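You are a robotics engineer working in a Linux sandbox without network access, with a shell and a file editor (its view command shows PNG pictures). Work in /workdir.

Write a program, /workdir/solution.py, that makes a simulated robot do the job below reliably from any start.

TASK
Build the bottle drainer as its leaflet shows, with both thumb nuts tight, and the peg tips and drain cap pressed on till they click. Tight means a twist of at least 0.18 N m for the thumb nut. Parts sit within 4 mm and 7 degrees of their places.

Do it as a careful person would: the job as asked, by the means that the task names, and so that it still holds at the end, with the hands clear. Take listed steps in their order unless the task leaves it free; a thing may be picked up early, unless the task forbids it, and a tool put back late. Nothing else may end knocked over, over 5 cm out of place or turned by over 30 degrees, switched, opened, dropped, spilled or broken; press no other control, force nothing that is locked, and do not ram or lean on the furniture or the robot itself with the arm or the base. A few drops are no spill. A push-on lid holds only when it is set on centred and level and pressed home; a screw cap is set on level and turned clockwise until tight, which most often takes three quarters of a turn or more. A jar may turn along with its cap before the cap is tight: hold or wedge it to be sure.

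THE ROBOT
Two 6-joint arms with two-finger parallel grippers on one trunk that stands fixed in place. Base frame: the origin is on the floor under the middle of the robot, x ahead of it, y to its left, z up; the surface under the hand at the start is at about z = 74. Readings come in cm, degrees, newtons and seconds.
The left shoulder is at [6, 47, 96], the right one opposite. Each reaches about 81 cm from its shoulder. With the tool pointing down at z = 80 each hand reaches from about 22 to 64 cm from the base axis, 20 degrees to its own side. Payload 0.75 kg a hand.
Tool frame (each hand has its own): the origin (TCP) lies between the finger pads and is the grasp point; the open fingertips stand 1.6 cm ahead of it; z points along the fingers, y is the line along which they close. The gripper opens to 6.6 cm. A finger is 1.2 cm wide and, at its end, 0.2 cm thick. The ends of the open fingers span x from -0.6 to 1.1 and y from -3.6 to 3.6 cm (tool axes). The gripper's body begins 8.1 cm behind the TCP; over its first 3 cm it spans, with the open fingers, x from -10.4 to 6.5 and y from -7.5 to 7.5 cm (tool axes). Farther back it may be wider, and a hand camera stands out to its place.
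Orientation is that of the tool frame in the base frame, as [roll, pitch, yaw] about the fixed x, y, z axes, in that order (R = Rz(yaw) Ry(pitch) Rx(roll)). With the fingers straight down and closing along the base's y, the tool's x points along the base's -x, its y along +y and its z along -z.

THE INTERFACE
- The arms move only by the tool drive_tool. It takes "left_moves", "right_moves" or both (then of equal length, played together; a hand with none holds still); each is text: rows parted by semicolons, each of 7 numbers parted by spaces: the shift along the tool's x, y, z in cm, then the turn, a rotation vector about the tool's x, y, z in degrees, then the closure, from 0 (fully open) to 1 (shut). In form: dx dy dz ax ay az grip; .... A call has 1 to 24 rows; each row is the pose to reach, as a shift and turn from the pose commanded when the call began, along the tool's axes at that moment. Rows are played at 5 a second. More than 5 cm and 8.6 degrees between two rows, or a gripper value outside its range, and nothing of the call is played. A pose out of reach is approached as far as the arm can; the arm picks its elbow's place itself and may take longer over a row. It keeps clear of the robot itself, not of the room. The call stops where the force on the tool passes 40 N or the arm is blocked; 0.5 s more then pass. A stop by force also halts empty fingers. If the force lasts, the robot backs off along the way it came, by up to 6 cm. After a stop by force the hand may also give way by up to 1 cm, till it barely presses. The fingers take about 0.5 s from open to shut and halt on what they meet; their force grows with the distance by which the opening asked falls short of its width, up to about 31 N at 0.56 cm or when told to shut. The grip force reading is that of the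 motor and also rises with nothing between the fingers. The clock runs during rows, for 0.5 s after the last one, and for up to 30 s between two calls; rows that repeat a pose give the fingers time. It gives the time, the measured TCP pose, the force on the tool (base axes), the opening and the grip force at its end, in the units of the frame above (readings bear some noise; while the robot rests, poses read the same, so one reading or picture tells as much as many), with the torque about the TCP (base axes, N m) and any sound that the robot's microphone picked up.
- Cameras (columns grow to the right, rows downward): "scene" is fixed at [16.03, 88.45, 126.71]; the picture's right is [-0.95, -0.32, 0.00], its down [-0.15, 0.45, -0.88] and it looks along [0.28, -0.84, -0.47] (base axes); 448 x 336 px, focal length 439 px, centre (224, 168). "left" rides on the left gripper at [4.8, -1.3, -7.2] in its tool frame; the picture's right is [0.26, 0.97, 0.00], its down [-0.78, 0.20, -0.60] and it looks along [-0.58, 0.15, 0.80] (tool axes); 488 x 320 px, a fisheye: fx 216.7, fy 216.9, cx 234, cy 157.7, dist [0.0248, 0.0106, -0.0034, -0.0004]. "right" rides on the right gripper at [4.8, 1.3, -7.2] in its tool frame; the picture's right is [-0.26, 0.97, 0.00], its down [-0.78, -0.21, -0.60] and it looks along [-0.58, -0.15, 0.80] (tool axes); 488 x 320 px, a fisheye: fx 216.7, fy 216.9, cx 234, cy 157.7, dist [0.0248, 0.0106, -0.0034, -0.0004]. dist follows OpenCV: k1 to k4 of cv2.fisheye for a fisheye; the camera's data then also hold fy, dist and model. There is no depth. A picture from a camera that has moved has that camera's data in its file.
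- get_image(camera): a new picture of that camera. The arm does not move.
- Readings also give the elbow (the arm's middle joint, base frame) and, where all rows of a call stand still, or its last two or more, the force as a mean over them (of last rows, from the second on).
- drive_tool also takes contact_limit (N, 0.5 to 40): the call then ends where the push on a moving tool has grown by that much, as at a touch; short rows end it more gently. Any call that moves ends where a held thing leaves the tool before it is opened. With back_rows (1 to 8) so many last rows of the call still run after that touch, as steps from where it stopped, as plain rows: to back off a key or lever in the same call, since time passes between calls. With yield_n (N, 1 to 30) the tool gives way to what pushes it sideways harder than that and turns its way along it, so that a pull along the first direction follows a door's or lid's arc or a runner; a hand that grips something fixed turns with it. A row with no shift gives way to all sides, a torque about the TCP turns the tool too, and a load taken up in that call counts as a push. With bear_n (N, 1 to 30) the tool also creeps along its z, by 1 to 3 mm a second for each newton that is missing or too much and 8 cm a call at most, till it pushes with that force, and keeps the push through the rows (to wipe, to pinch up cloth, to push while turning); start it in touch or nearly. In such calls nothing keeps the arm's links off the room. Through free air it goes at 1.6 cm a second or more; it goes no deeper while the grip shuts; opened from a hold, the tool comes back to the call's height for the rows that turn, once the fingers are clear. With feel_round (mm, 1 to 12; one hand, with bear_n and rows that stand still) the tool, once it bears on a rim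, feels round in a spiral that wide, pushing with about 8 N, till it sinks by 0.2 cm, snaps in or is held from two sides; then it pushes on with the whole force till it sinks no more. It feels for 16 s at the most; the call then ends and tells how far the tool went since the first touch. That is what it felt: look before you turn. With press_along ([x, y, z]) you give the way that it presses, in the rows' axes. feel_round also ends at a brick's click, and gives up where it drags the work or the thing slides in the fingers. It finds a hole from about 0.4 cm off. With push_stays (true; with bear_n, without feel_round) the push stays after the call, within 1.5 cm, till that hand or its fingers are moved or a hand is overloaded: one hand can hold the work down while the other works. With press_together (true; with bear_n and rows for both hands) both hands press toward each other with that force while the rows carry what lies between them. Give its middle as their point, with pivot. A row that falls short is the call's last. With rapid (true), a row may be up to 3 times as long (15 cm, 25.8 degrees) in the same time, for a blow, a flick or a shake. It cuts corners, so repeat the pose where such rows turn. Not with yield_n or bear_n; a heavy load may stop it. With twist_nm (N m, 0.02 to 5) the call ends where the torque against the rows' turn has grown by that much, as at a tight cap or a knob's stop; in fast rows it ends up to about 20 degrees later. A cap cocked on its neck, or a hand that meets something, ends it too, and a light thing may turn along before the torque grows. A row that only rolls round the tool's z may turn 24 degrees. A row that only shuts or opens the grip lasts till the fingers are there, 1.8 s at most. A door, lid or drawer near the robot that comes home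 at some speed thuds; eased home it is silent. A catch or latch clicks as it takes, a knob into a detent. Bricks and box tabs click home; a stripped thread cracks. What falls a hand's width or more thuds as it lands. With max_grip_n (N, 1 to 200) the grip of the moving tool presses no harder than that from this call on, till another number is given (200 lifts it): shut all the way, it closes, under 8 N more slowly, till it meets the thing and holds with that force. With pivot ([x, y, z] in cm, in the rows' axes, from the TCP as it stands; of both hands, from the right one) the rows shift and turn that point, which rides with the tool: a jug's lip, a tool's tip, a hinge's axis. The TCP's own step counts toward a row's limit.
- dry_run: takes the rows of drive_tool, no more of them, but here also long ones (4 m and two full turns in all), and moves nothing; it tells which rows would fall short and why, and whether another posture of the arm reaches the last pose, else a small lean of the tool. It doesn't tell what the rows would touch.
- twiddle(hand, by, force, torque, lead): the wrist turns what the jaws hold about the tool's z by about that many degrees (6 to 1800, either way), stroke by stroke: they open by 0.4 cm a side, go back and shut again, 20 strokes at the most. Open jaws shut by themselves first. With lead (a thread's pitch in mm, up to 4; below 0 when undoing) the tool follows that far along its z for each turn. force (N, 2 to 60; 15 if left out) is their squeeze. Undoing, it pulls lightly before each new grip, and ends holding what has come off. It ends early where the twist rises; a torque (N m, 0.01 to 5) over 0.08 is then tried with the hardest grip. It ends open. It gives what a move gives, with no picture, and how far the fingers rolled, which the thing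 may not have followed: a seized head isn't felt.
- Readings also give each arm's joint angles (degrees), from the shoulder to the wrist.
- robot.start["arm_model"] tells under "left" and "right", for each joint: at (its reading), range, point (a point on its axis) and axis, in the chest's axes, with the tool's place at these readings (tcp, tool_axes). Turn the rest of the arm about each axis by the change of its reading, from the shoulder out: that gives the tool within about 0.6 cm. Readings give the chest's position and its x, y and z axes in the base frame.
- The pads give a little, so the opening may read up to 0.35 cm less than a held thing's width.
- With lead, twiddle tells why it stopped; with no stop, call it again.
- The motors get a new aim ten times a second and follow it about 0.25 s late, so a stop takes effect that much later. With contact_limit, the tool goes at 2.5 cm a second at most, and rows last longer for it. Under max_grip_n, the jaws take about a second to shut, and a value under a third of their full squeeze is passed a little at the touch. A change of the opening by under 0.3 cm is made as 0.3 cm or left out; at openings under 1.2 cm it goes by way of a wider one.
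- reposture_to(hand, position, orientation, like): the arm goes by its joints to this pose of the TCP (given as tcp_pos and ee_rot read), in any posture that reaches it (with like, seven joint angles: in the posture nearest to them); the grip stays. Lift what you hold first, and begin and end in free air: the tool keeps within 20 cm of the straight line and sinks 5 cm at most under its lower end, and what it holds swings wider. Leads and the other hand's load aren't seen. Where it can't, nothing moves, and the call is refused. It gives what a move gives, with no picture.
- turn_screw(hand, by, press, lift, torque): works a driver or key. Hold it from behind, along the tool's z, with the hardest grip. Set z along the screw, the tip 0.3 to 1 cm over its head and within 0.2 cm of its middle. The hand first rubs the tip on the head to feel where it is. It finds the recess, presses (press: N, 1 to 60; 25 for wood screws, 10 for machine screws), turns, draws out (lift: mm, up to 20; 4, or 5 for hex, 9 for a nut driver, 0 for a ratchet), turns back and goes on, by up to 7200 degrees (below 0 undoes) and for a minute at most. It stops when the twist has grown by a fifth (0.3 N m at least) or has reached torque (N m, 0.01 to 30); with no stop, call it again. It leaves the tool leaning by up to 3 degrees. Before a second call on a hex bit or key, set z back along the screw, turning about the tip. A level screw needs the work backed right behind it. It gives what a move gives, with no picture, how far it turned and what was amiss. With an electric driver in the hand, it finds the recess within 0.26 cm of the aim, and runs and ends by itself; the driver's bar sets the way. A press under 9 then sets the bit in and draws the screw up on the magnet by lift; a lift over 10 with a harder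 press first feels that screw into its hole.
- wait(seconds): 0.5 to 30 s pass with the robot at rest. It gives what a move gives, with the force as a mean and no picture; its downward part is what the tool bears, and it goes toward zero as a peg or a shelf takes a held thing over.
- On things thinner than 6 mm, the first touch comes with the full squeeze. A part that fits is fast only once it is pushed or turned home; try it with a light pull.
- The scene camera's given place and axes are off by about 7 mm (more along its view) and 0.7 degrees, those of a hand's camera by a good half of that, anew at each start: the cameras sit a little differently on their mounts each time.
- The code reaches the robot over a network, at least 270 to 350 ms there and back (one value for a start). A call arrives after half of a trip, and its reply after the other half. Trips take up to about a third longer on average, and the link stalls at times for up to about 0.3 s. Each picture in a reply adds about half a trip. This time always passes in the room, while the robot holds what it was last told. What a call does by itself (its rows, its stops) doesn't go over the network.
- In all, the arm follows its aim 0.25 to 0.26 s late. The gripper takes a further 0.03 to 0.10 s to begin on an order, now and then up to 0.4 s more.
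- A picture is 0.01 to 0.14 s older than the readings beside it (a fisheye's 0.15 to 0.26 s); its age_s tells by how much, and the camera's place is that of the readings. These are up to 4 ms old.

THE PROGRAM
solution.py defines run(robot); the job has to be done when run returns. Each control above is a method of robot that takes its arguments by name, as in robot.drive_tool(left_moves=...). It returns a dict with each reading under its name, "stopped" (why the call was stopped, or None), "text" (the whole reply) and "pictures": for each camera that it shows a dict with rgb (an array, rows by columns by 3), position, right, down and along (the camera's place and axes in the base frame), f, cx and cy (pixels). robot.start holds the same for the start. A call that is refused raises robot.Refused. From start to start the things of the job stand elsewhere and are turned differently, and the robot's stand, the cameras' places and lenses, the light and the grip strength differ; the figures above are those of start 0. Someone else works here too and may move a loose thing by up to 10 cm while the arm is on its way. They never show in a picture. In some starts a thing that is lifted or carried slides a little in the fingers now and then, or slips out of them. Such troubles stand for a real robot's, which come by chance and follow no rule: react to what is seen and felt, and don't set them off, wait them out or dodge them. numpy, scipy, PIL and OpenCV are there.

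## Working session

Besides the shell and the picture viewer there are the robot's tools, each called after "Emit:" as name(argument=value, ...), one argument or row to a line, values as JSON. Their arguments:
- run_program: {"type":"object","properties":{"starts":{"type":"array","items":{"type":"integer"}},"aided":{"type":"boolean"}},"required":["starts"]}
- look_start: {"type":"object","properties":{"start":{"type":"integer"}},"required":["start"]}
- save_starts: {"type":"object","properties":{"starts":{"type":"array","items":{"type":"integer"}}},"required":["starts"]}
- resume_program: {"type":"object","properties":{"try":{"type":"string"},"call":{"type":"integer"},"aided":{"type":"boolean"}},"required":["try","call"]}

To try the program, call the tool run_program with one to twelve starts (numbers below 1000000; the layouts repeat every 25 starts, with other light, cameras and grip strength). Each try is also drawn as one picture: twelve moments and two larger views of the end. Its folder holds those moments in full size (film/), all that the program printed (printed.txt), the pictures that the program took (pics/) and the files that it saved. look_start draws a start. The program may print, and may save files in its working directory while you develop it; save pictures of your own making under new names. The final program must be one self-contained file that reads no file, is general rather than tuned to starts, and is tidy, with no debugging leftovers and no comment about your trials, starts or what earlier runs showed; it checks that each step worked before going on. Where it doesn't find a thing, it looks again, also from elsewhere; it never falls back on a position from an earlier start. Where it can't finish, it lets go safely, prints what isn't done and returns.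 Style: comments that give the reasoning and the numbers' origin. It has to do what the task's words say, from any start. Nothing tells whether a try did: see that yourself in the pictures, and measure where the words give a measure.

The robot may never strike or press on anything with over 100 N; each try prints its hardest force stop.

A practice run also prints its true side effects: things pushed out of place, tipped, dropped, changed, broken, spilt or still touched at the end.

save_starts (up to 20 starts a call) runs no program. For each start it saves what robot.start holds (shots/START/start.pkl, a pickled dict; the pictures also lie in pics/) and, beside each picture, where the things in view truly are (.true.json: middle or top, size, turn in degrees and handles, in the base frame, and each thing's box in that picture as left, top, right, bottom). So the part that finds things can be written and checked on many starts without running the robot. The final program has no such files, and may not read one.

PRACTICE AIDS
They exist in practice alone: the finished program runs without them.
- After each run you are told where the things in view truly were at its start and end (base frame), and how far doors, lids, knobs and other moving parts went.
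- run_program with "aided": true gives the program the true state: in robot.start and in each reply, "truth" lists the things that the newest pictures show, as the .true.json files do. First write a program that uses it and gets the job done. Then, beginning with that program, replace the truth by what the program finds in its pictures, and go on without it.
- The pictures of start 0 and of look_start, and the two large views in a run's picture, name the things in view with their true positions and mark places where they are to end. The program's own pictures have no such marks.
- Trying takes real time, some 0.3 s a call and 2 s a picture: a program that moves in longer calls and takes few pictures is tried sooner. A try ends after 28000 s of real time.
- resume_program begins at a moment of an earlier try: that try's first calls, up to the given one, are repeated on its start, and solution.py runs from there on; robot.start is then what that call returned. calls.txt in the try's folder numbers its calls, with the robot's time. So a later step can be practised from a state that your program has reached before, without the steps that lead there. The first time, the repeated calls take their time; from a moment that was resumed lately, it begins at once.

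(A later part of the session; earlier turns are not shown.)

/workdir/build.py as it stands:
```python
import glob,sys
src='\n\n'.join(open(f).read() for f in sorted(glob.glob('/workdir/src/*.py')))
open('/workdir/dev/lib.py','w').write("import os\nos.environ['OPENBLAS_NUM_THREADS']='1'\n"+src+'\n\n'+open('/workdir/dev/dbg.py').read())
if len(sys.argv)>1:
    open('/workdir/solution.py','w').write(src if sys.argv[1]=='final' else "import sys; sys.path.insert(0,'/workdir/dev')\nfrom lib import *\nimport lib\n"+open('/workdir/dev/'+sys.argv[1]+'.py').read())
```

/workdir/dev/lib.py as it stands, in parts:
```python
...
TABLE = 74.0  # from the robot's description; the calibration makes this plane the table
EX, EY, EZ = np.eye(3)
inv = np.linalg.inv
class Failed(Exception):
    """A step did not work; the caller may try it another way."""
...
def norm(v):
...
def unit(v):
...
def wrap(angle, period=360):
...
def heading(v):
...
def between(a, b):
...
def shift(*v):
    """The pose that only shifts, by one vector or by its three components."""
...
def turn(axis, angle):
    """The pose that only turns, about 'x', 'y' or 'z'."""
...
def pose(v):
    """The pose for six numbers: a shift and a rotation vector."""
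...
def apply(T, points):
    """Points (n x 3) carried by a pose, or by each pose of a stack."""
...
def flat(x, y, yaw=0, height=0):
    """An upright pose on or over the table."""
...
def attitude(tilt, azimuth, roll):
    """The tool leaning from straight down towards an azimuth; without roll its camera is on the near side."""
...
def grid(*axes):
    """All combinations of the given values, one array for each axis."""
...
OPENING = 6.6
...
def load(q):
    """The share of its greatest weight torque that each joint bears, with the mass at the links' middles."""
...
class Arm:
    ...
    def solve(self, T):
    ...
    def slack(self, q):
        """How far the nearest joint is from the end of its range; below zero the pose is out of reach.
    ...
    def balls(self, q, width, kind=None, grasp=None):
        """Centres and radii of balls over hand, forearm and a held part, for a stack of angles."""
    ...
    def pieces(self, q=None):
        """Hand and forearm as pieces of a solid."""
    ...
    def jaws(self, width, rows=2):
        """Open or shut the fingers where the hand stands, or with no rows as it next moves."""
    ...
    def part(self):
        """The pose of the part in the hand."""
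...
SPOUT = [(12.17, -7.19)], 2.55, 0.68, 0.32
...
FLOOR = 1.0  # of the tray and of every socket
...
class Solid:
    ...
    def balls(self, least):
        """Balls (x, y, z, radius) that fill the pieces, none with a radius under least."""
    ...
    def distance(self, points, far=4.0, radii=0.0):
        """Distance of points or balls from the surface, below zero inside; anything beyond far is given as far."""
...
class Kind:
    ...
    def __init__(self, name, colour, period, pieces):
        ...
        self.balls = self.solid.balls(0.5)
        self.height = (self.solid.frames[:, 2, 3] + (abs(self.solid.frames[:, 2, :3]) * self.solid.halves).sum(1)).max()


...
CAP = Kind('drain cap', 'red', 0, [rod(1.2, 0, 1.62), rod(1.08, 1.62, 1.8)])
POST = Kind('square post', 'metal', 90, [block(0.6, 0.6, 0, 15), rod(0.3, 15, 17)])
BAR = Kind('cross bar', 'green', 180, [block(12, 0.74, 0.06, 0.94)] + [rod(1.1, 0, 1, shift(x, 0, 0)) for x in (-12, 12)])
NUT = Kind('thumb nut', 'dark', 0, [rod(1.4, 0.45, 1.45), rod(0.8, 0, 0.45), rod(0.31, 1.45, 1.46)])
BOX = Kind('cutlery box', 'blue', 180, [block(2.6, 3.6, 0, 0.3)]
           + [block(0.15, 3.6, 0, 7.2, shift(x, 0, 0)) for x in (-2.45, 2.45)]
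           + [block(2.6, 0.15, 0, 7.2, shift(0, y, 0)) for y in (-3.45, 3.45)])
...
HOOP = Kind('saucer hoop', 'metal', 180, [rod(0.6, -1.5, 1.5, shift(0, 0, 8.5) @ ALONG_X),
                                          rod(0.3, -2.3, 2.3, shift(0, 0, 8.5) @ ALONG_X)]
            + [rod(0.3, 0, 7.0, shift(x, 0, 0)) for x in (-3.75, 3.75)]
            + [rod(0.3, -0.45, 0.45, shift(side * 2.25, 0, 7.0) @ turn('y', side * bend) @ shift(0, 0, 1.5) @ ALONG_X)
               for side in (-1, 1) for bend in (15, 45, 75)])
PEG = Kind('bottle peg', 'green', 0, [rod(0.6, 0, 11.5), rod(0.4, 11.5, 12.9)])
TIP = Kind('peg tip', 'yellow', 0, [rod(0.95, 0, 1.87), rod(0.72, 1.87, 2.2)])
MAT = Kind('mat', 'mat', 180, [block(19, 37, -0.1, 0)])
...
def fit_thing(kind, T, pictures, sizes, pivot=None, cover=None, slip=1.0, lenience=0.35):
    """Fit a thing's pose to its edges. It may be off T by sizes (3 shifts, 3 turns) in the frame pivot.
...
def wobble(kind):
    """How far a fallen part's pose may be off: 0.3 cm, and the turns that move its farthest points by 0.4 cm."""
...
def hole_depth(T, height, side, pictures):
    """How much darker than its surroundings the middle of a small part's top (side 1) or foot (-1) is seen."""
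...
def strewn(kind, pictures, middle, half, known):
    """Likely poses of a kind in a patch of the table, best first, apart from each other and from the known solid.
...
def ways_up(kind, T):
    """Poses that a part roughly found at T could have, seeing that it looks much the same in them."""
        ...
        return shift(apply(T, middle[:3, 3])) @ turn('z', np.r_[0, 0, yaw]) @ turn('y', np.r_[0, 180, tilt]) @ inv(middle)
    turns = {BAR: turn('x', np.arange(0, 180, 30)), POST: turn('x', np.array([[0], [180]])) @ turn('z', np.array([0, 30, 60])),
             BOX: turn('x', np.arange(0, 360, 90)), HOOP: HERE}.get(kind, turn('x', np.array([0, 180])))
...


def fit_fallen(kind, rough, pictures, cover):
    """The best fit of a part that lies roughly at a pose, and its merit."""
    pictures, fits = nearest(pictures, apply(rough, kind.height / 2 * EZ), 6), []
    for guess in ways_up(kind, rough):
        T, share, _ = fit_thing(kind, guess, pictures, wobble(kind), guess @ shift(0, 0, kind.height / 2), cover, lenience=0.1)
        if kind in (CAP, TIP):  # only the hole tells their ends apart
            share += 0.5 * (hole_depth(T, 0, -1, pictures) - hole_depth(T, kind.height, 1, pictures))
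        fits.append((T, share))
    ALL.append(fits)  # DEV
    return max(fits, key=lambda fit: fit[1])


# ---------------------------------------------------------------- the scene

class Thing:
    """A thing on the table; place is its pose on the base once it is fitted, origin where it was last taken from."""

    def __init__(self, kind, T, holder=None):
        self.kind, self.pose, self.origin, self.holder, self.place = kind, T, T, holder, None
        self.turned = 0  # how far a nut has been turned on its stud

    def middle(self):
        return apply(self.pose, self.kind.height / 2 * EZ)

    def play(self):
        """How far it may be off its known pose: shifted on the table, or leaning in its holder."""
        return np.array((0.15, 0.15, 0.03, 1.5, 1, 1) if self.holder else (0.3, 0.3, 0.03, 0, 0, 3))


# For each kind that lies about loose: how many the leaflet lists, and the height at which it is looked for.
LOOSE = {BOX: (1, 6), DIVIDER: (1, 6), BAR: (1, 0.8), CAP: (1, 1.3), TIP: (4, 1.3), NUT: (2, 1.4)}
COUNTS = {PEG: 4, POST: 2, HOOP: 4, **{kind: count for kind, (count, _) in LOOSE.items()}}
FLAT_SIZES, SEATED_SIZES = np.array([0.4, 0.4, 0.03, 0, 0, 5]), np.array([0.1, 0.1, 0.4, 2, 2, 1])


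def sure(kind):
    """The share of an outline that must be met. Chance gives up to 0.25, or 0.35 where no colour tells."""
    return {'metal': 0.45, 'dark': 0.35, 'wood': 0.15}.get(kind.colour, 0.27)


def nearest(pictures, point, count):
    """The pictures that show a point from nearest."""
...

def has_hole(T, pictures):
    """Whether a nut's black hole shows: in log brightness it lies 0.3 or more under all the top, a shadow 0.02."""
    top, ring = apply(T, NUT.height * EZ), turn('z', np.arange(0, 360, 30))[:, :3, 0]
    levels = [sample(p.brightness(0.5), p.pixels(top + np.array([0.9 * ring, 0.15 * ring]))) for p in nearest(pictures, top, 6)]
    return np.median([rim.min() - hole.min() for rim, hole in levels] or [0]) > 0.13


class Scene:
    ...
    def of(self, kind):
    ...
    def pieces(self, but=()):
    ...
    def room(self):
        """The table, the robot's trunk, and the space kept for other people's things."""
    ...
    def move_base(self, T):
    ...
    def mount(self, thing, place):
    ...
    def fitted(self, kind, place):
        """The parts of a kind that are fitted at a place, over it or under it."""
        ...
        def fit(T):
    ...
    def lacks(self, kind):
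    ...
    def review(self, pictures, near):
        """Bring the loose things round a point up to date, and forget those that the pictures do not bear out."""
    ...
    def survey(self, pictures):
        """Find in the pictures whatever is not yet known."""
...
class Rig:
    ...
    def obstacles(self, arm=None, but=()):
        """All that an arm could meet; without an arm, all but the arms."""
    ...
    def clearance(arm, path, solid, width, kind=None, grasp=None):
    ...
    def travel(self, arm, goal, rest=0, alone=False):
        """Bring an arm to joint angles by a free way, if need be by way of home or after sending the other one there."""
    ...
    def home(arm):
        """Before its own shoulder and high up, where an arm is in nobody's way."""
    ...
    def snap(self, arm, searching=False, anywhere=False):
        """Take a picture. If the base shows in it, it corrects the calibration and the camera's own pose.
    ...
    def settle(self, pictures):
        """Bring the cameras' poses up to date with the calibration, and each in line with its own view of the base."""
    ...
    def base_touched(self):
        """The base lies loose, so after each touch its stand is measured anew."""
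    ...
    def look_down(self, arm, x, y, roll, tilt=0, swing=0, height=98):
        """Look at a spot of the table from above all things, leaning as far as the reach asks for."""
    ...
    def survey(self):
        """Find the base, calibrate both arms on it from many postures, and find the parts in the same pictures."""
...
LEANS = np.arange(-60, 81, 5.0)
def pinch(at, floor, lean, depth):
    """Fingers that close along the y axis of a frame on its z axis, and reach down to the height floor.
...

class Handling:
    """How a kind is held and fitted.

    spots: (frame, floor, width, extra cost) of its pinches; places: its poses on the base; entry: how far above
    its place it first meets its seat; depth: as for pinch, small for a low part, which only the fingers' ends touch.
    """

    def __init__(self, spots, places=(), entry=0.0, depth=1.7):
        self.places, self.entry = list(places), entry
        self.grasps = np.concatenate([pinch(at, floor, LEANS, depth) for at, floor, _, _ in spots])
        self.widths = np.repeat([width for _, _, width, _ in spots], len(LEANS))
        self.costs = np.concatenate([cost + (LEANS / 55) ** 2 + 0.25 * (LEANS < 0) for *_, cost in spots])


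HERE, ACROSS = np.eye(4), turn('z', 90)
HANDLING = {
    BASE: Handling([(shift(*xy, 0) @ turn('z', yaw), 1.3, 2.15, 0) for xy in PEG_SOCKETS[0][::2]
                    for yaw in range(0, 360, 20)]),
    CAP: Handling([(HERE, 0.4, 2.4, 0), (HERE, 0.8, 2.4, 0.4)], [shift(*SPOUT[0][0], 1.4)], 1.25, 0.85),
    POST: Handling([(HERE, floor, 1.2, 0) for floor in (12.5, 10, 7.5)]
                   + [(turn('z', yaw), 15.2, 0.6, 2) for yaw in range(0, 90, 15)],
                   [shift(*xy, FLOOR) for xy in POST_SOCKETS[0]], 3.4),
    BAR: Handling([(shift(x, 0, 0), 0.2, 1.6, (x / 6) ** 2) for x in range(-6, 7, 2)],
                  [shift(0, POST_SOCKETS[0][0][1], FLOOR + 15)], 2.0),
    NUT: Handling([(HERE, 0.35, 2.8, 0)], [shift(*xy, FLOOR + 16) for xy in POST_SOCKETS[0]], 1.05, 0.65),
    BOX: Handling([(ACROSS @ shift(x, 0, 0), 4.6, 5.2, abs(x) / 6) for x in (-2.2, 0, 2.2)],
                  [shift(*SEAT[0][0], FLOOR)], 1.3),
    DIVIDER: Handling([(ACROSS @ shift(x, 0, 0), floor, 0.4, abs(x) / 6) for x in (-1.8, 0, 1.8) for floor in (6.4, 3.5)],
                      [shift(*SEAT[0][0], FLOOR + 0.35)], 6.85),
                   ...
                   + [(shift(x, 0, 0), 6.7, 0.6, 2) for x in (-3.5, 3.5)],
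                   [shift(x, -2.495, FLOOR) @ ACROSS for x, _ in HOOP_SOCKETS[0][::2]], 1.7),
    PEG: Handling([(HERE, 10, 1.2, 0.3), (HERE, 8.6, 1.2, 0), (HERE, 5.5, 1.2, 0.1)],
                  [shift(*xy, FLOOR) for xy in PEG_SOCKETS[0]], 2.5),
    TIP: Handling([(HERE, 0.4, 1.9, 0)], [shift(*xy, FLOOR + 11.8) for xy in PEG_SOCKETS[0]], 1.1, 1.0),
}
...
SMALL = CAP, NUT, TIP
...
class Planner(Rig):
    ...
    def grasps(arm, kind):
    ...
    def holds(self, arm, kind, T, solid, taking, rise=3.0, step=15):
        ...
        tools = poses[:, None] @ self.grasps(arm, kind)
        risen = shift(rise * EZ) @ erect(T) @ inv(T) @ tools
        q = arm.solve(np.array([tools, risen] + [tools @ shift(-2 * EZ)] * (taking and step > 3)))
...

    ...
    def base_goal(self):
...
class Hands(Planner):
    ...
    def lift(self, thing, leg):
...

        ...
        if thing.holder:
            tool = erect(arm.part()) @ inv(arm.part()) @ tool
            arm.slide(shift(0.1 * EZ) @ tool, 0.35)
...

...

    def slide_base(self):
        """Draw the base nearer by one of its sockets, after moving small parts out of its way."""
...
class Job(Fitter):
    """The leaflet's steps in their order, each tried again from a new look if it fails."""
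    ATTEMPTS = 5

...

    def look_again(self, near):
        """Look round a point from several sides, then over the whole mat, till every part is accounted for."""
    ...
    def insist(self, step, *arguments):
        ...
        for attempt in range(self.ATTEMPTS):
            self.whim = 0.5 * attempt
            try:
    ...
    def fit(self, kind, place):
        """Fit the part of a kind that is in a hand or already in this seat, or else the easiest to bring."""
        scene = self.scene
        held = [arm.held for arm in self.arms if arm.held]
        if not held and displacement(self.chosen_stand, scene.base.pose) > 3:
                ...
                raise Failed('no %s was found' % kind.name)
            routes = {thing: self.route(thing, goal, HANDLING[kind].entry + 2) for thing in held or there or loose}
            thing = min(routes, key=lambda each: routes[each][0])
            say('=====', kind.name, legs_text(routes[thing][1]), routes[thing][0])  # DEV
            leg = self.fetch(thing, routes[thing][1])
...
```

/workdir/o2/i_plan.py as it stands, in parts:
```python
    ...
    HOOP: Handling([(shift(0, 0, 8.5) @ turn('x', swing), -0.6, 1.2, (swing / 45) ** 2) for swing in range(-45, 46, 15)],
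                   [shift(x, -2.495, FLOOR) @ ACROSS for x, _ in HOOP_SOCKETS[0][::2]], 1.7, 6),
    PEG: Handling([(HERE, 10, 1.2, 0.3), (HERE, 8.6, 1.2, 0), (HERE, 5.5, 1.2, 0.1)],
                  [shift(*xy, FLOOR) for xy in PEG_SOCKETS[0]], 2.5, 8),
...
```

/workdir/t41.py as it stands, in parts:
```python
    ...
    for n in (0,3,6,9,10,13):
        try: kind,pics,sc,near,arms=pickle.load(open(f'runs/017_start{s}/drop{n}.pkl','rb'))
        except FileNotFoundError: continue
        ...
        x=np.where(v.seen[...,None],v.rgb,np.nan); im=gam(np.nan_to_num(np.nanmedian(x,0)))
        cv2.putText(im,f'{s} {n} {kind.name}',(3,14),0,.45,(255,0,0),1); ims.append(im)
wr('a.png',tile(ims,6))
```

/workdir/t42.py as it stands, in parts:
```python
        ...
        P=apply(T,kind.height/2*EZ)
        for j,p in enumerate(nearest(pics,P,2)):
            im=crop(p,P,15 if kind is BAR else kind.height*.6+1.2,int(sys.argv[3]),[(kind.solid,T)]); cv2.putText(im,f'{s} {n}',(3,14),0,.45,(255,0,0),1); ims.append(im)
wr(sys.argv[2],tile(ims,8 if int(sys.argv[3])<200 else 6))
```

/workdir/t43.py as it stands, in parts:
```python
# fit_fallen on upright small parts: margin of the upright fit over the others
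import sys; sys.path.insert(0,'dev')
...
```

```bash
cd /workdir && sed -e 's/for j,p in enumerate(nearest(pics,P,2))/for j,p in enumerate(nearest(pics,P,3))/' -e 's/\[(kind.solid,T)\]); cv2/[(kind.solid,T)]*(j==0)); cv2/' t42.py > t42b.py && python t42b.py "[0,3]" a.png 200; grep -h "TRUTH\|dropped" runs/017_start1001/out.txt | cut -c1-110 | head -40
```

```text
1001 0  nut [0.89] [55.48  5.65 75.93] tilt 40 rival 0.84 2+3s
1001 3  nut [0.9] [48.77  3.93 76.12] tilt 148 rival 0.88 2+3s
1013 0  nut [0.66] [ 38.81 -32.37  74.97] tilt 150 rival 0.63 2+2s
1013 3  nut [0.83] [49.63  6.81 76.14] tilt 88 rival 0.68 2+3s
1019 0  nut [0.59 0.56] [ 52.08 -26.82  74.89] tilt 8 rival 0.59 2+5s
1019 3  nut [0.85] [51.12  7.72 76.23] tilt 126 rival 0.79 2+3s
[106 262s c20] dropped 0 thumb nut [55.92  4.92 81.43]
[132 341s c21] dropped 1 drain cap [ 53.75 -10.34  88.97]
[156 407s c22] dropped 2 peg tip [33.09 -9.73 83.07]
[179 470s c23] dropped 3 thumb nut [49.24  1.11 83.97]
[202 534s c25] dropped 4 peg tip [34.44 -4.49 80.19]
[210 552s c25] TRUTH peg tip [53.4  7.4 75.9] tilt 92 yaw 121.00 hand 9
[225 596s c26] dropped 5 peg tip [56.5   9.54 82.57]
[249 660s c26] dropped 6 saucer hoop [59.   17.79 83.05]
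[273 720s c27] dropped 7 divider [49.88 18.54 80.72]
[282 739s c27] TRUTH bottle peg [ 44.9 -26.5  74.6] tilt 90 yaw -14.00 hand 18
[298 782s c28] dropped 8 bottle peg [ 51.64 -20.21  82.25]
[307 803s c28] TRUTH square post [44.8 -6.4 75.9] tilt 101 yaw 57.00 hand 23
[322 847s c29] dropped 9 square post [60.07 -6.09 83.72]
[331 867s c29] TRUTH saucer hoop [62.2 39.2 79.7] tilt 16 yaw 6.00 hand 10
[346 909s c29] dropped 10 saucer hoop [61.53 39.86 80.18]
[354 929s c30] TRUTH cutlery box [30.  42.6 76.6] tilt 90 yaw 79.00 hand 16
[369 970s c30] dropped 11 cutlery box [32.92 35.72 82.08]
[378 990s c31] TRUTH bottle peg [ 35.7 -12.1  74.6] tilt 90 yaw -85.00 hand 20
[393 1033s c31] dropped 12 bottle peg [ 51.07 -14.27  83.32]
[417 1096s c32] dropped 13 square post [59.94 -3.03 84.04]
[426 1116s c32] TRUTH saucer hoop [65.9 13.3 77. ] tilt 125 yaw -89.00 hand 17
[426 1116s c32] TRUTH saucer hoop [56.3  3.4 77. ] tilt 105 yaw -37.00 hand 15
[441 1161s c33] dropped 14 saucer hoop [57.5  10.09 80.8 ]
[465 1222s c34] dropped 15 cross bar [34.08 14.71 83.56]
```

View /workdir/v/a.png

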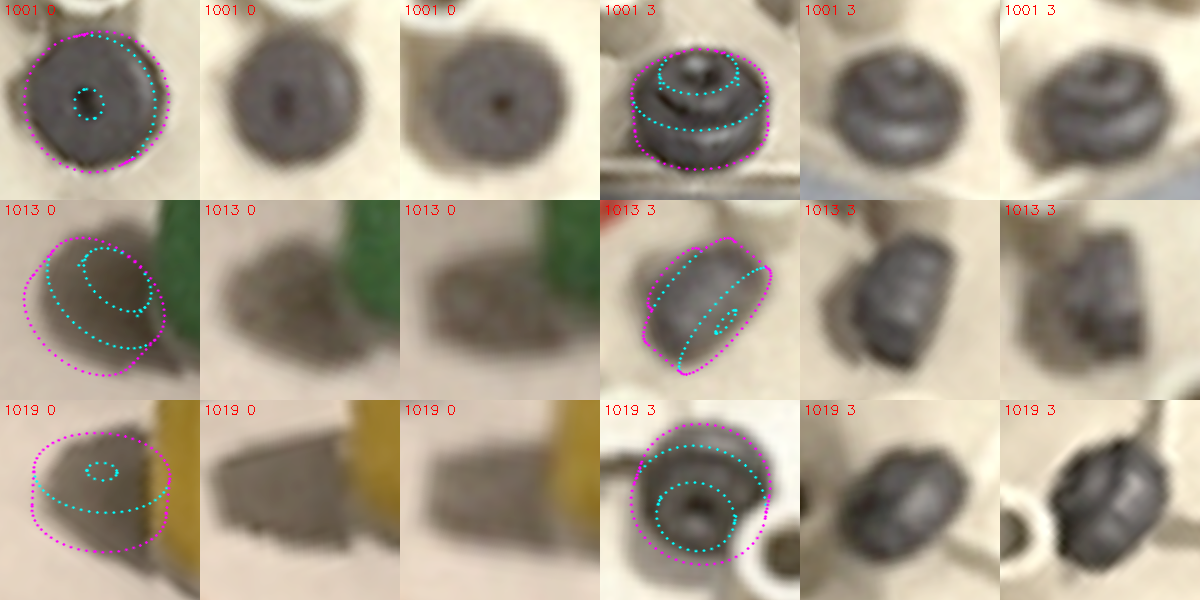

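```bash
cd /workdir && rm -rf o6 && cp -r src o6 && cat > /tmp/p.py <<'E'
from ed import *
sub('g',"""        self.turned = 0  # how far a nut has been turned on its stud
""","""        self.turned = 0  # how far a nut has been turned on its stud

    def fallen(self):
        \"\"\"Whether it lies, or lay, in another way than it comes in the kit.\"\"\"
        return self.holder is None and norm(self.origin[2] - (0, 0, 1, TABLE)) > 0.2
""")
sub('g',"""        return np.array((0.15, 0.15, 0.03, 1.5, 1, 1) if self.holder""","""        if self.fallen():
            return 0.5 * wobble(self.kind)
        return np.array((0.15, 0.15, 0.03, 1.5, 1, 1) if self.holder""")
redef('g','has_hole','''
def has_hole(T, pictures):
    """Whether a nut's black hole shows: in log brightness it lies 0.3 or more under all the top, a shadow 0.02."""
    top, ring = T @ shift(NUT.height * EZ), turn('z', np.arange(0, 360, 30))[:, :3, 0]
    levels = [sample(p.brightness(0.5), p.pixels(apply(top, [0.9 * ring, 0.15 * ring]))) for p in nearest(pictures, top[:3, 3], 6)]
    return np.median([rim.min() - hole.min() for rim, hole in levels] or [0]) > 0.13
''')
redef('g2','fit_fallen','''
def fit_fallen(kind, rough, pictures, cover):
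    """The best fit of a part that lies roughly at a pose, and its merit.

    A small part's outline is much the same whichever way it lies. Its hole tells its ends apart, and a cap or tip
    is the more likely to lie on an end or on its side.
    """
    pictures, fits = nearest(pictures, apply(rough, kind.height / 2 * EZ), 6), []
    for guess in ways_up(kind, rough):
        T, share, _ = fit_thing(kind, guess, pictures, wobble(kind), guess @ shift(0, 0, kind.height / 2), cover, lenience=0.1)
        if kind is NUT:
            share += 0.1 * (T[2, 2] > 0.5 and has_hole(T, pictures)) - 0.15  # shadows fit it fairly well, too
        elif kind in SMALL:
            share += 0.5 * (hole_depth(T, 0, -1, pictures) - hole_depth(T, kind.height, 1, pictures))
            share -= 0.06 * (abs(wrap(between(T[:3, 2], EZ), 90)) > 12)
        fits.append((T, share))
    ALL.append(fits)  # DEV
    return max(fits, key=lambda fit: fit[1])


def at_rest(kind, T):
    """A fitted pose made level, and set on the table or the tray's floor, if it is nearly so."""
    side = T[:3, abs(T[2, :3]).argmax()]
    up = side * np.sign(side[2]) if kind.period or abs(T[2, 2]) > 0.7 else EZ - T[2, 2] * T[:3, 2]
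    middle = shift(apply(T, kind.height / 2 * EZ))
    level = middle @ pose(np.r_[0, 0, 0, between(up, EZ) * unit(np.cross(up, EZ))]) @ inv(middle) @ T
    for ground in (TABLE, TABLE + FLOOR):
        if kind is not HOOP and abs(lowest(kind, level) - ground) < 0.3 and lowest(kind, level) - lowest(kind, T) < 0.25:
            return shift(0, 0, ground - lowest(kind, level)) @ level
    return T


def find_fallen(scene, kind, pictures, guesses=()):
    """The pose of a part that lies any way up, near some guesses or anywhere on or just by the mat; None if none is seen."""
    known = scene.pieces()
    guesses = guesses or strewn(kind, pictures, scene.mat[:2, 3] + (2, 0), MAT.solid.halves[0, :2] + (8, 6), Solid(known + scene.room()))
    T, merit = max((fit_fallen(kind, guess, pictures, Solid(known)) for guess in guesses), key=lambda fit: fit[1], default=(None, 0))
    say('fallen', kind.name, merit, T is not None and (apply(T, kind.height / 2 * EZ), between(T[:3, 2], EZ)))  # DEV
    return at_rest(kind, T) if merit > sure(kind) + 0.15 else None
''')
E
PYTHONPATH=. python /tmp/p.py; cat src/d_shapes.py | head -60
```

```text
# ---------------------------------------------------------------- shapes

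def block(half_x, half_y, low, high, at=np.eye(4)):
    return at @ shift(0, 0, (low + high) / 2), (half_x, half_y, (high - low) / 2), False


def rod(radius, low, high, at=np.eye(4)):
    return at @ shift(0, 0, (low + high) / 2), (radius, radius, (high - low) / 2), True


class Solid:
    """A union of blocks and rods, each given by its pose, its half sizes and whether it is round."""

    def __init__(self, pieces):
        self.pieces = list(pieces)
        self.frames, self.halves, self.round = map(np.array, zip(*self.pieces))
        self.back = inv(self.frames)

    def at(self, T):
        """The pieces, moved to a pose."""
        return [(T @ frame, half, is_round) for frame, half, is_round in self.pieces]

    def balls(self, least):
        """Balls (x, y, z, radius) that fill the pieces, none with a radius under least."""
        balls = []
        for frame, half in zip(self.frames, self.halves):
            radius = max(half.min(), least)
            spans = [np.linspace(-h, h, int(h / radius * 1.3 + 1.7)) if h > 0.25 * radius else [0] for h in half - radius]
            balls += [(*centre, radius) for centre in apply(frame, np.stack(grid(*spans), -1))]
        return np.array(balls)

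    def distance(self, points, far=4.0, radii=0.0):
        """Distance of points or balls from the surface, below zero inside; anything beyond far is given as far."""
        shape, points = points.shape[:-1], points.reshape(-1, 3)
        nearest, radii = np.full(len(points), far), np.broadcast_to(radii, shape).ravel()
        x, y, low = points[:, 0].copy(), points[:, 1].copy(), points[:, 2] - radii
        for frame, back, half, is_round in zip(self.frames, self.back, self.halves, self.round):
            mid, reach = frame[:3, 3], abs(frame[:3, :3]) @ half + far
            near = np.flatnonzero(low < mid[2] + reach[2])
            near = near[np.maximum(abs(x[near] - mid[0]) - reach[0], abs(y[near] - mid[1]) - reach[1]) < radii[near]]
            if len(near):
                local = abs(apply(back, points[near]))
                out = np.c_[norm(local[:, :2]), local[:, 2]] - half[1:] if is_round else local - half
                gap = norm(np.maximum(out, 0)) + np.minimum(out.max(1), 0) - radii[near]
                nearest[near] = np.minimum(nearest[near], gap)
        return nearest.reshape(shape)

    def hides(self, points, eye, margin=0.0):
        """Whether the solid, swollen by a margin, lies between each point and the eye."""
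        start = apply(self.back, points)
        ray = apply(self.back, np.atleast_2d(eye)) - start + 1e-9
        half = self.halves[:, None] + margin
        middle, span = -start / ray, abs(half / ray)
        s, r = start[self.round, :, :2], ray[self.round, :, :2]
        closest = -(s * r).sum(-1) / (r * r).sum(-1)
        depth = half[self.round, :, 0] ** 2 - ((s + closest[..., None] * r) ** 2).sum(-1)
        middle[self.round, :, :2] = closest[..., None]
        span[self.round, :, :2] = (np.sign(depth) * np.sqrt(abs(depth)) / norm(r))[..., None]
        return (np.maximum((middle - span).max(-1), 0) < np.minimum((middle + span).min(-1), 1)).any(0)
```

```bash
cd /workdir && diff -rq o6 src; grep -n "^def \|^class " src/g2_fallen.py; grep -n "fallen" src/g_scene.py
```

```text
Files o6/g2_fallen.py and src/g2_fallen.py differ
Files o6/g_scene.py and src/g_scene.py differ
4:def wobble(kind):
10:def hole_depth(T, height, side, pictures):
18:def strewn(kind, pictures, middle, half, known):
55:def ways_up(kind, T):
66:def fit_fallen(kind, rough, pictures, cover):
85:def at_rest(kind, T):
97:def find_fallen(scene, kind, pictures, guesses=()):
10:    def fallen(self):
19:        if self.fallen():
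```

```bash
cd /workdir && cat > /tmp/p.py <<'E'
from ed import *
redef('g','fallen','''
    def fallen(self):
        """Whether it lies loose in another way than it comes in the kit."""
        return self.pose is not None and self.holder is self.place is None and norm(self.pose[2] - (0, 0, 1, TABLE)) > 0.2
''')
sub('e',"""        self.height = (self.solid.frames[:, 2, 3] + (abs(self.solid.frames[:, 2, :3]) * self.solid.halves).sum(1)).max()
""","""        self.height = -self.lowest(turn('x', 180))

    def lowest(self, T):
        \"\"\"The height of its lowest point at a pose.\"\"\"
        rows = (T[..., None, :, :] @ self.solid.frames)[..., 2, :]
        drop = abs(rows[..., :3]) * self.solid.halves
        return (rows[..., 3] - np.where(self.solid.round, norm(drop[..., :2]) + drop[..., 2], drop.sum(-1))).min(-1)
""")
redef('g2','at_rest','''
def at_rest(kind, T):
    """A fitted pose made level, and set on the table or on the tray's floor, if it is nearly so."""
    side = T[:3, abs(T[2, :3]).argmax()]
    up = side * np.sign(side[2]) if kind.period or abs(T[2, 2]) > 0.7 else EZ - T[2, 2] * T[:3, 2]
    level = righted(up, apply(T, kind.height / 2 * EZ)) @ T
    for ground in (TABLE, TABLE + FLOOR):
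        if kind is not HOOP and abs(kind.lowest(level) - ground) < 0.3 and kind.lowest(level) - kind.lowest(T) < 0.3:
            return shift(0, 0, ground - kind.lowest(level)) @ level
    return T
''')
redef('a','erect','''
def righted(direction, point):
    """The least turn about a point that makes a direction point up."""
    return shift(point) @ pose(np.r_[0, 0, 0, between(direction, EZ) * unit(np.cross(direction, EZ))]) @ shift(-point)


def erect(T):
    """The turn that stands a slightly leaning part upright about the middle of a rack's hole, 1 cm over its foot."""
    return righted(T[:3, 2] if T[2, 2] > 0.93 else EZ, apply(T, EZ))
''')
sub('i',"erect(T) @ inv(T) @ tools","erect(T) @ tools")
sub('j',"erect(arm.part()) @ inv(arm.part()) @ tool","erect(arm.part()) @ tool")
sub('g2',"""    turns = {BAR: turn('x', np.arange(0, 180, 30)), POST""","""    if kind is BAR:  # its faces are alike, and it does not stay on an edge
        return T @ middle @ turn('x', np.arange(-50, 51, 25) - heading(T[2, 2:0:-1])) @ inv(middle)
    turns = {POST""")
redef('i','Handling','''
class Handling:
    """How a kind is held and fitted.

    spots: (frame, floor, width, extra cost) of its pinches; places: its poses on the base; entry: how far above
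    its place it first meets its seat; depth: as for pinch, small for a low part, which only the fingers' ends touch;
    spare: more spots, which are only worth weighing once such a part has fallen.
    """

    def __init__(self, spots, places=(), entry=0.0, depth=1.7, spare=()):
        self.spots, self.places, self.entry, self.depth, self.spare = spots, list(places), entry, depth, list(spare)
        self.allow(spots)

    def allow(self, spots):
        self.grasps = np.concatenate([pinch(at, floor, LEANS, self.depth) for at, floor, _, _ in spots])
        self.widths = np.repeat([width for _, _, width, _ in spots], len(LEANS))
        self.costs = np.concatenate([cost + (LEANS / 55) ** 2 + 0.25 * (LEANS < 0) for *_, cost in spots])


def on_side(width, *heights):
    """Spots on a part that lies on its side, with the fingertips 0.2 cm over the table."""
    return [(shift(0, 0, height) @ turn('y', side), 0.2 - width / 2, width, 1.5) for height in heights for side in (-90, 90)]


def upset(kind, width):
    """Spots on a small part that lies on its side or stands on its head."""
    return on_side(width, 0.75 * kind.height) + [(shift(0, 0, kind.height) @ turn('y', 180), 0.25, width, 1.5)]
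''')
sub('i',"[shift(*SPOUT[0][0], 1.4)], 1.25, 0.85)","[shift(*SPOUT[0][0], 1.4)], 1.25, 0.85, upset(CAP, 2.4))")
sub('i',"POST_SOCKETS[0]], 3.4)","POST_SOCKETS[0]], 3.4, spare=on_side(1.2, 7, 10.5, 13.5))")
sub('i',"1.05, 0.65)","1.05, 0.65, upset(NUT, 2.8))")
sub('i',"HOOP_SOCKETS[0][::2]], 1.7)","""HOOP_SOCKETS[0][::2]], 1.7,
                   spare=[(shift(0, 0, 8.5) @ turn('x', swing), -0.35, 1.2, 1.5) for swing in (-90, -75, -60, 60, 75, 90)])""")
sub('i',"PEG_SOCKETS[0]], 2.5)","PEG_SOCKETS[0]], 2.5, spare=on_side(1.2, 4, 7, 10))")
sub('i',"1.1, 1.0),","1.1, 1.0, upset(TIP, 1.9)),")
sub('j','''    def slide_base(self):''','''    def stand_up(self, thing):
        """Take a fallen part from as near its top as can be, and set it down as nearly upright as the arm can."""
        kind, handling, solid = thing.kind, HANDLING[thing.kind], self.obstacles(but=[thing])
        aslant = np.maximum(between(handling.grasps[:, :3, 2], -EZ) - 45, 0) / 15
        takes = {arm: self.takes(arm, thing, solid) for arm in self.arms}
        arm = min(takes, key=lambda each: (takes[each][0] + aslant).min())
        k = (takes[arm][0] + aslant).argmin()
        if takes[arm][0][k] == np.inf:
            raise Failed('no hand can take the fallen %s' % kind.name)
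        turned = attitude(*grid(np.arange(0, 71, 5), np.arange(0, 360, 20), np.arange(0, 360, 30))) @ inv(handling.grasps[k])
        turned[:, :3, 3] = 0
        turned[:, 2, 3] = -kind.lowest(turned)
        ends = (np.array(self.free_spots(thing, np.array([34, 18 * arm.sign]), 5))[:, None] @ turned).reshape(-1, 4, 4)
        q = arm.solve(ends @ handling.grasps[k])
        q, ends = (each[arm.slack(q) > 6] for each in (q, ends))
        room = self.clearance(arm, q, solid, handling.widths[k] + AJAR)
        end = ends[np.argmax(ends[:, 2, 2] + 5 * np.minimum(room, 0.1))]
        leg = Leg(arm, k, handling.grasps[k], handling.widths[k], takes[arm][1][k], end)
        self.set_down(thing, self.fetch(thing, [leg]))
        self.scene.things.remove(thing)  # it may have tipped either way
        self.look_again(end[:3, 3])

    def slide_base(self):''')
redef('l','look_again','''
    def look_round(self, near=None):
        """Pictures from several sides, by the hands that are free, of a point or else of the whole mat."""
        pictures = []
        for arm in [arm for arm in self.arms if not arm.held]:
            middle, views = (near, ((-7, 0, 0), (3, 7, 70), (3, -7, -70))) if near is not None else (self.scene.mat[:3, 3], (
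                (-12, 8, 90), (-12, 32, 60), (12, 30, 60), (12, 8, 10), (-14, 12, 0), (-6, 32, -20), (6, 18, -90)))
            arm.jaws(OPENING, rows=0)
            pictures += [self.snap(arm, searching=True) for x, y, roll in views
                         if self.look_down(arm, middle[0] + x, middle[1] + arm.sign * y, arm.sign * roll)]
            self.travel(arm, self.home(arm))
        self.settle(pictures)
        return pictures

    def look_again(self, near):
        """Look round a point, then over the whole mat, then for parts that lie any way up, till all are accounted for."""
        scene, pictures = self.scene, []
        known = list(scene.things)
        self.base_touched()
        for point in (near, None):
            pictures += self.look_round(point)
            keep((pictures, scene, near), 'look%d.pkl' % SPY.n)  # DEV
            scene.review(pictures, near)
            scene.survey(pictures)
            say('looked again', near, [kind.name for kind in ORDER if scene.lacks(kind)])  # DEV
            if not any(map(scene.lacks, ORDER)):
                break
        for kind in ORDER:
            while scene.lacks(kind) and (T := find_fallen(scene, kind, pictures)) is not None:
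                scene.things.append(Thing(kind, T))
                pictures += self.look_round(scene.things[-1].middle())
        for thing in [thing for thing in scene.things if thing not in known and (thing.fallen() or thing.kind in CLICKING)]:
            scene.things.remove(thing)
            if (T := find_fallen(scene, thing.kind, pictures, [thing.pose])) is not None:
                scene.things.append(Thing(thing.kind, T))
''')
sub('l',"ATTEMPTS = 5","ATTEMPTS = 6")
sub('l',"self.whim = 0.5 * attempt","self.whim = min(0.5 * attempt, 1.5)")
sub('l',"""            routes = {thing: self.route(thing, goal, HANDLING[kind].entry + 2) for thing in held or there or loose}
            thing = min(routes, key=lambda each: routes[each][0])
""","""            if fallen := [thing for thing in loose if thing.fallen() and thing not in there]:
                handling.allow(handling.spots + handling.spare)
            if kind in (*SMALL, BOX) and len(fallen) == len(loose + held):
                self.stand_up(fallen[0])
                raise Failed('the %s had to be stood up first' % kind.name)
            routes = {thing: self.route(thing, goal, handling.entry + 2) for thing in held or there or loose
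                      if thing not in fallen or kind not in SMALL}
            thing = min(routes, key=lambda each: routes[each][0] - 20 * each.fallen())  # a fallen one may lie in the way
""")
sub('l',"""        scene = self.scene
        held = [arm.held""","""        scene, handling = self.scene, HANDLING[kind]
        held = [arm.held""")
sub('j',"""        self.look_again(end[:3, 3])
""","""        self.last_place = end[:3, 3]
""")
E
PYTHONPATH=. python /tmp/p.py && python build.py && cat > t44.py <<'E'
# how often a route exists for a long part lying on the mat
import sys; sys.path.insert(0,'dev')
from lib import *
rng=np.random.default_rng(int(sys.argv[2]))
print([round(k.height,2) for k in ORDER])
for s in eval(sys.argv[1]):
    J=pickle.load(open(f'runs/017_start{s}/survey.pkl','rb')); del J.pictures; sc=J.scene; sc.move_base(J.base_goal()[0])
    for kind in ORDER[:-1]:
        h=HANDLING[kind]
        if kind in (POST,HOOP,PEG):
            h.allow(h.spots+h.spare); out=[]; t0=time.time()
            while len(out)<6:
                T=flat(*(sc.mat[:2,3]+rng.uniform(-1,1,2)*(16,30)),rng.uniform(0,360))@turn('x',90)@shift(0,0,-kind.height/2); T=shift(0,0,TABLE-kind.lowest(T))@T
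                if Solid(sc.pieces()).distance(apply(T,kind.balls[:,:3])).min()<.7: continue
                t=Thing(kind,T); c,legs=J.route(t,sc.base.pose@h.places[rng.integers(len(h.places))],h.entry+2)
                tk=min(J.takes(a,t,J.obstacles())[0].min() for a in J.arms)
                out.append(legs_text(legs) or ('notake' if tk==np.inf else 'NOROUTE'))
            print(s,kind.name[-4:],out,'%.0fs'%(time.time()-t0),flush=True)
        for t,p in zip(sc.of(kind),h.places): sc.mount(t,p)
E
python t44.py "[69,70,71]" 0 & python t44.py "[73,74,85]" 1; wait
```

```text
[np.float64(1.8), np.float64(17.0), np.float64(1.0), np.float64(1.46), np.float64(7.2), np.float64(9.0), np.float64(9.1), np.float64(12.9), np.float64(2.2)]
69 post ['L55', 'notake', 'notake', 'L95+R55s', 'notake', 'R95+L55'] 4s
69 hoop ['notake', 'R90+L15s', 'L90', 'R90+L20s', 'L90', 'L90'] 4s
[np.float64(1.8), np.float64(17.0), np.float64(1.0), np.float64(1.46), np.float64(7.2), np.float64(9.0), np.float64(9.1), np.float64(12.9), np.float64(2.2)]
73 post ['notake', 'R70', 'R90+L40', 'notake', 'R90+L40', 'R90+L40'] 11s
73 hoop ['R90+L15s', 'L90+R55s', 'L90+R20s', 'R90+L35s', 'notake', 'R90+L15s'] 5s
69  peg ['L90', 'L75', 'notake', 'L75', 'L90', 'L90'] 21s
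70 post ['notake', 'L75', 'L90', 'notake', 'L75', 'notake'] 4s
73  peg ['notake', 'L105+R15', 'R55', 'R95', 'L130+R15', 'L120+R0'] 18s
70 hoop ['notake', 'notake', 'NOROUTE', 'R90+L15s', 'L90', 'notake'] 2s
74 post ['L105+R25', 'L110+R25', 'notake', 'L85', 'notake', 'L100+R25'] 7s
74 hoop ['notake', 'NOROUTE', 'L90', 'L90', 'NOROUTE', 'NOROUTE'] 2s
70  peg ['L75', 'notake', 'L90', 'notake', 'notake', 'notake'] 18s
71 post ['R70', 'R60+L45', 'notake', 'notake', 'notake', 'R100+L40'] 3s
71 hoop ['notake', 'notake', 'R90+L35s', 'R90+L35s', 'R90+L15s', 'notake'] 2s
74  peg ['L60', 'L65', 'L100+R30', 'L75+R10', 'L90+R20', 'L85+R15'] 22s
85 post ['L65+R25', 'L90+R25', 'notake', 'L105+R65s', 'R90+L15', 'notake'] 9s
85 hoop ['L90+R25s', 'notake', 'L90+R25s', 'R90+L20s', 'notake', 'notake'] 3s
71  peg ['notake', 'L85+R0', 'notake', 'L85+R5', 'R75', 'notake'] 18s
85  peg ['notake', 'L75', 'L75', 'L90', 'R50', 'R75'] 25s
```

```bash
cd /workdir && cat > /tmp/p.py <<'E'
from ed import *
redef('g2','find_fallen','''
def find_fallen(scene, kind, pictures):
    """The pose of a part that lies any way up, on or just by the mat; None if none is seen."""
    known = scene.pieces()
    guesses = strewn(kind, pictures, scene.mat[:2, 3] + (2, 0), MAT.solid.halves[0, :2] + (8, 6), Solid(known + scene.room()))
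    T, merit = max((fit_fallen(kind, guess, pictures, Solid(known)) for guess in guesses), key=lambda fit: fit[1], default=(None, 0))
    say('fallen', kind.name, merit, T is not None and (apply(T, kind.height / 2 * EZ), between(T[:3, 2], EZ).round()))  # DEV
    return T if merit > sure(kind) + 0.15 else None
''')
sub('g2',"fits.append((T, share))","fits.append((at_rest(kind, T), share))")
sub('l',"""        for thing in [thing for thing in scene.things if thing not in known and (thing.fallen() or thing.kind in CLICKING)]:
            scene.things.remove(thing)
            if (T := find_fallen(scene, thing.kind, pictures, [thing.pose])) is not None:
                scene.things.append(Thing(thing.kind, T))
""","""        for thing in scene.things:
            if thing not in known and (thing.fallen() or thing.kind in CLICKING):
                thing.pose = fit_fallen(thing.kind, thing.pose, pictures, Solid(scene.pieces([thing])))[0]
                say('refit', thing.kind.name, thing.middle(), between(thing.pose[:3, 2], EZ))  # DEV
""")
E
PYTHONPATH=. python /tmp/p.py && python build.py && cat > t45.py <<'E'
import sys,glob,re; sys.path.insert(0,'dev')
import lib
from lib import *
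ims=[]
for s in eval(sys.argv[1]):
    prev=[]
    for n in range(6,16):
        try: kind,pics,sc,near,arms=pickle.load(open(f'runs/017_start{s}/drop{n}.pkl','rb'))
        except FileNotFoundError: continue
        t0=time.time(); sc.things+=prev; print(s,n,end=' ')
        T=find_fallen(sc,kind,pics)
        if T is not None: prev.append(Thing(kind,T))
        P=apply(T,kind.height/2*EZ) if T is not None else np.r_[near[:2],74.5]
        for j,p in enumerate(nearest(pics,P,1)):
            im=crop(p,P,15 if kind is BAR or T is None else kind.height*.6+1.2,240,[(kind.solid,T)]*(T is not None)); cv2.putText(im,f'{s} {n} {kind.name}',(3,14),0,.45,(255,0,0),1); ims.append(im)
print(time.time()-t0); wr(sys.argv[2],tile(ims,6))
E
python t45.py "[1001,1007]" a.png > /tmp/a.txt & python t45.py "[1013,1019]" b.png > /tmp/b.txt; wait; cat /tmp/a.txt /tmp/b.txt | sed -e 's/np.float64//g; s/array//g' -e 's/\(0\.[0-9][0-9]\)[0-9]*/\1/'
```

```text
1001 6 fallen saucer hoop 0.72 (([30.4 , 42.38, 74.38]), (89.0))
1001 7 fallen divider 0.68 (([53.53, 15.11, 75.89]), (89.0))
1001 8 fallen bottle peg 0.75 (([ 44.98, -26.57,  74.6 ]), (90.0))
1001 9 fallen square post 0.80 (([44.91, -6.51, 75.58]), (99.0))
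1001 10 fallen saucer hoop 0.48 (([66.43, 12.58, 75.73]), (112.0))
1001 11 fallen cutlery box 0.71 (([30.36, 42.63, 76.6 ]), (90.0))
1001 12 fallen bottle peg 0.52 (([ 35.96, -12.05,  74.6 ]), (90.0))
1001 13 fallen square post 0.63 (([ 67.27, -17.23,  74.8 ]), (89.0))
1001 14 fallen saucer hoop 0.44 (([64.29, 40.63, 74.62]), (85.0))
1001 15 fallen cross bar 0.74 (([34.14, 14.67, 74.5 ]), (0.0))
1007 6 fallen saucer hoop 0.36 (([33.92, 13.09, 79.95]), (176.0))
1007 7 fallen divider 0.82 (([37.23, 17.69, 74.6 ]), (89.0))
1007 8 fallen bottle peg 0.63 (([ 57.02, -13.49,  76.63]), (83.0))
1007 9 fallen square post 0.49 (([ 59.34, -31.76,  74.6 ]), (90.0))
1007 10 fallen saucer hoop 0.48 (([44.  , 30.01, 74.85]), (89.0))
1007 11 fallen cutlery box 0.27 (([49.03, 12.85, 78.32]), (81.0))
1007 12 fallen bottle peg 0.69 (([42.47,  0.19, 76.01]), (83.0))
1007 13 fallen square post 0.77 (([61.99, -7.56, 74.6 ]), (90.0))
1007 14 fallen saucer hoop 0.63 (([ 66.58, -26.65,  74.71]), (90.0))
3.6979751586914062
1013 6 fallen saucer hoop 0.43 (([60.84, 44.26, 74.51]), (90.0))
1013 7 fallen divider 0.54 (([39.45, 15.34, 75.17]), (105.0))
1013 8 fallen bottle peg 0.72 (([ 49.73, -20.67,  77.2 ]), (90.0))
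1013 9 fallen square post 0.50 (([ 48.47, -13.86,  75.76]), (81.0))
1013 10 fallen saucer hoop 0.32 (([62.36, 48.67, 78.62]), (93.0))
1013 12 fallen bottle peg 0.63 (([45.43,  3.63, 75.95]), (85.0))
1013 13 fallen square post 0.53 (([ 50.55, -25.38,  74.6 ]), (90.0))
1013 14 fallen saucer hoop 0.45 (([50.17, 40.05, 76.63]), (82.0))
1013 15 fallen cross bar 0.72 (([50.55,  8.37, 76.89]), (44.0))
1019 6 fallen saucer hoop 0.59 (([43.83, 42.09, 78.59]), (179.0))
1019 7 fallen divider 0.52 (([28.2 , 44.01, 74.2 ]), (90.0))
1019 8 fallen bottle peg 0.76 (([ 50.26, -13.87,  77.2 ]), (90.0))
1019 9 fallen square post 0.82 (([40.58, 11.63, 74.3 ]), (91.0))
1019 10 fallen saucer hoop 0.56 (([67.19, 13.96, 75.53]), (95.0))
1019 11 fallen cutlery box 0.21 (([51.8 , 26.65, 79.11]), (93.0))
1019 12 fallen bottle peg 0.53 (([43.44,  5.34, 75.73]), (104.0))
1019 13 fallen square post 0.65 (([ 64.33, -10.9 ,  74.83]), (92.0))
1019 14 fallen saucer hoop 0.39 (([51.55, 26.64, 82.53]), (94.0))
1019 15 fallen cross bar 0.80 (([53.61, 15.24, 80.58]), (46.0))
7.092021465301514
```

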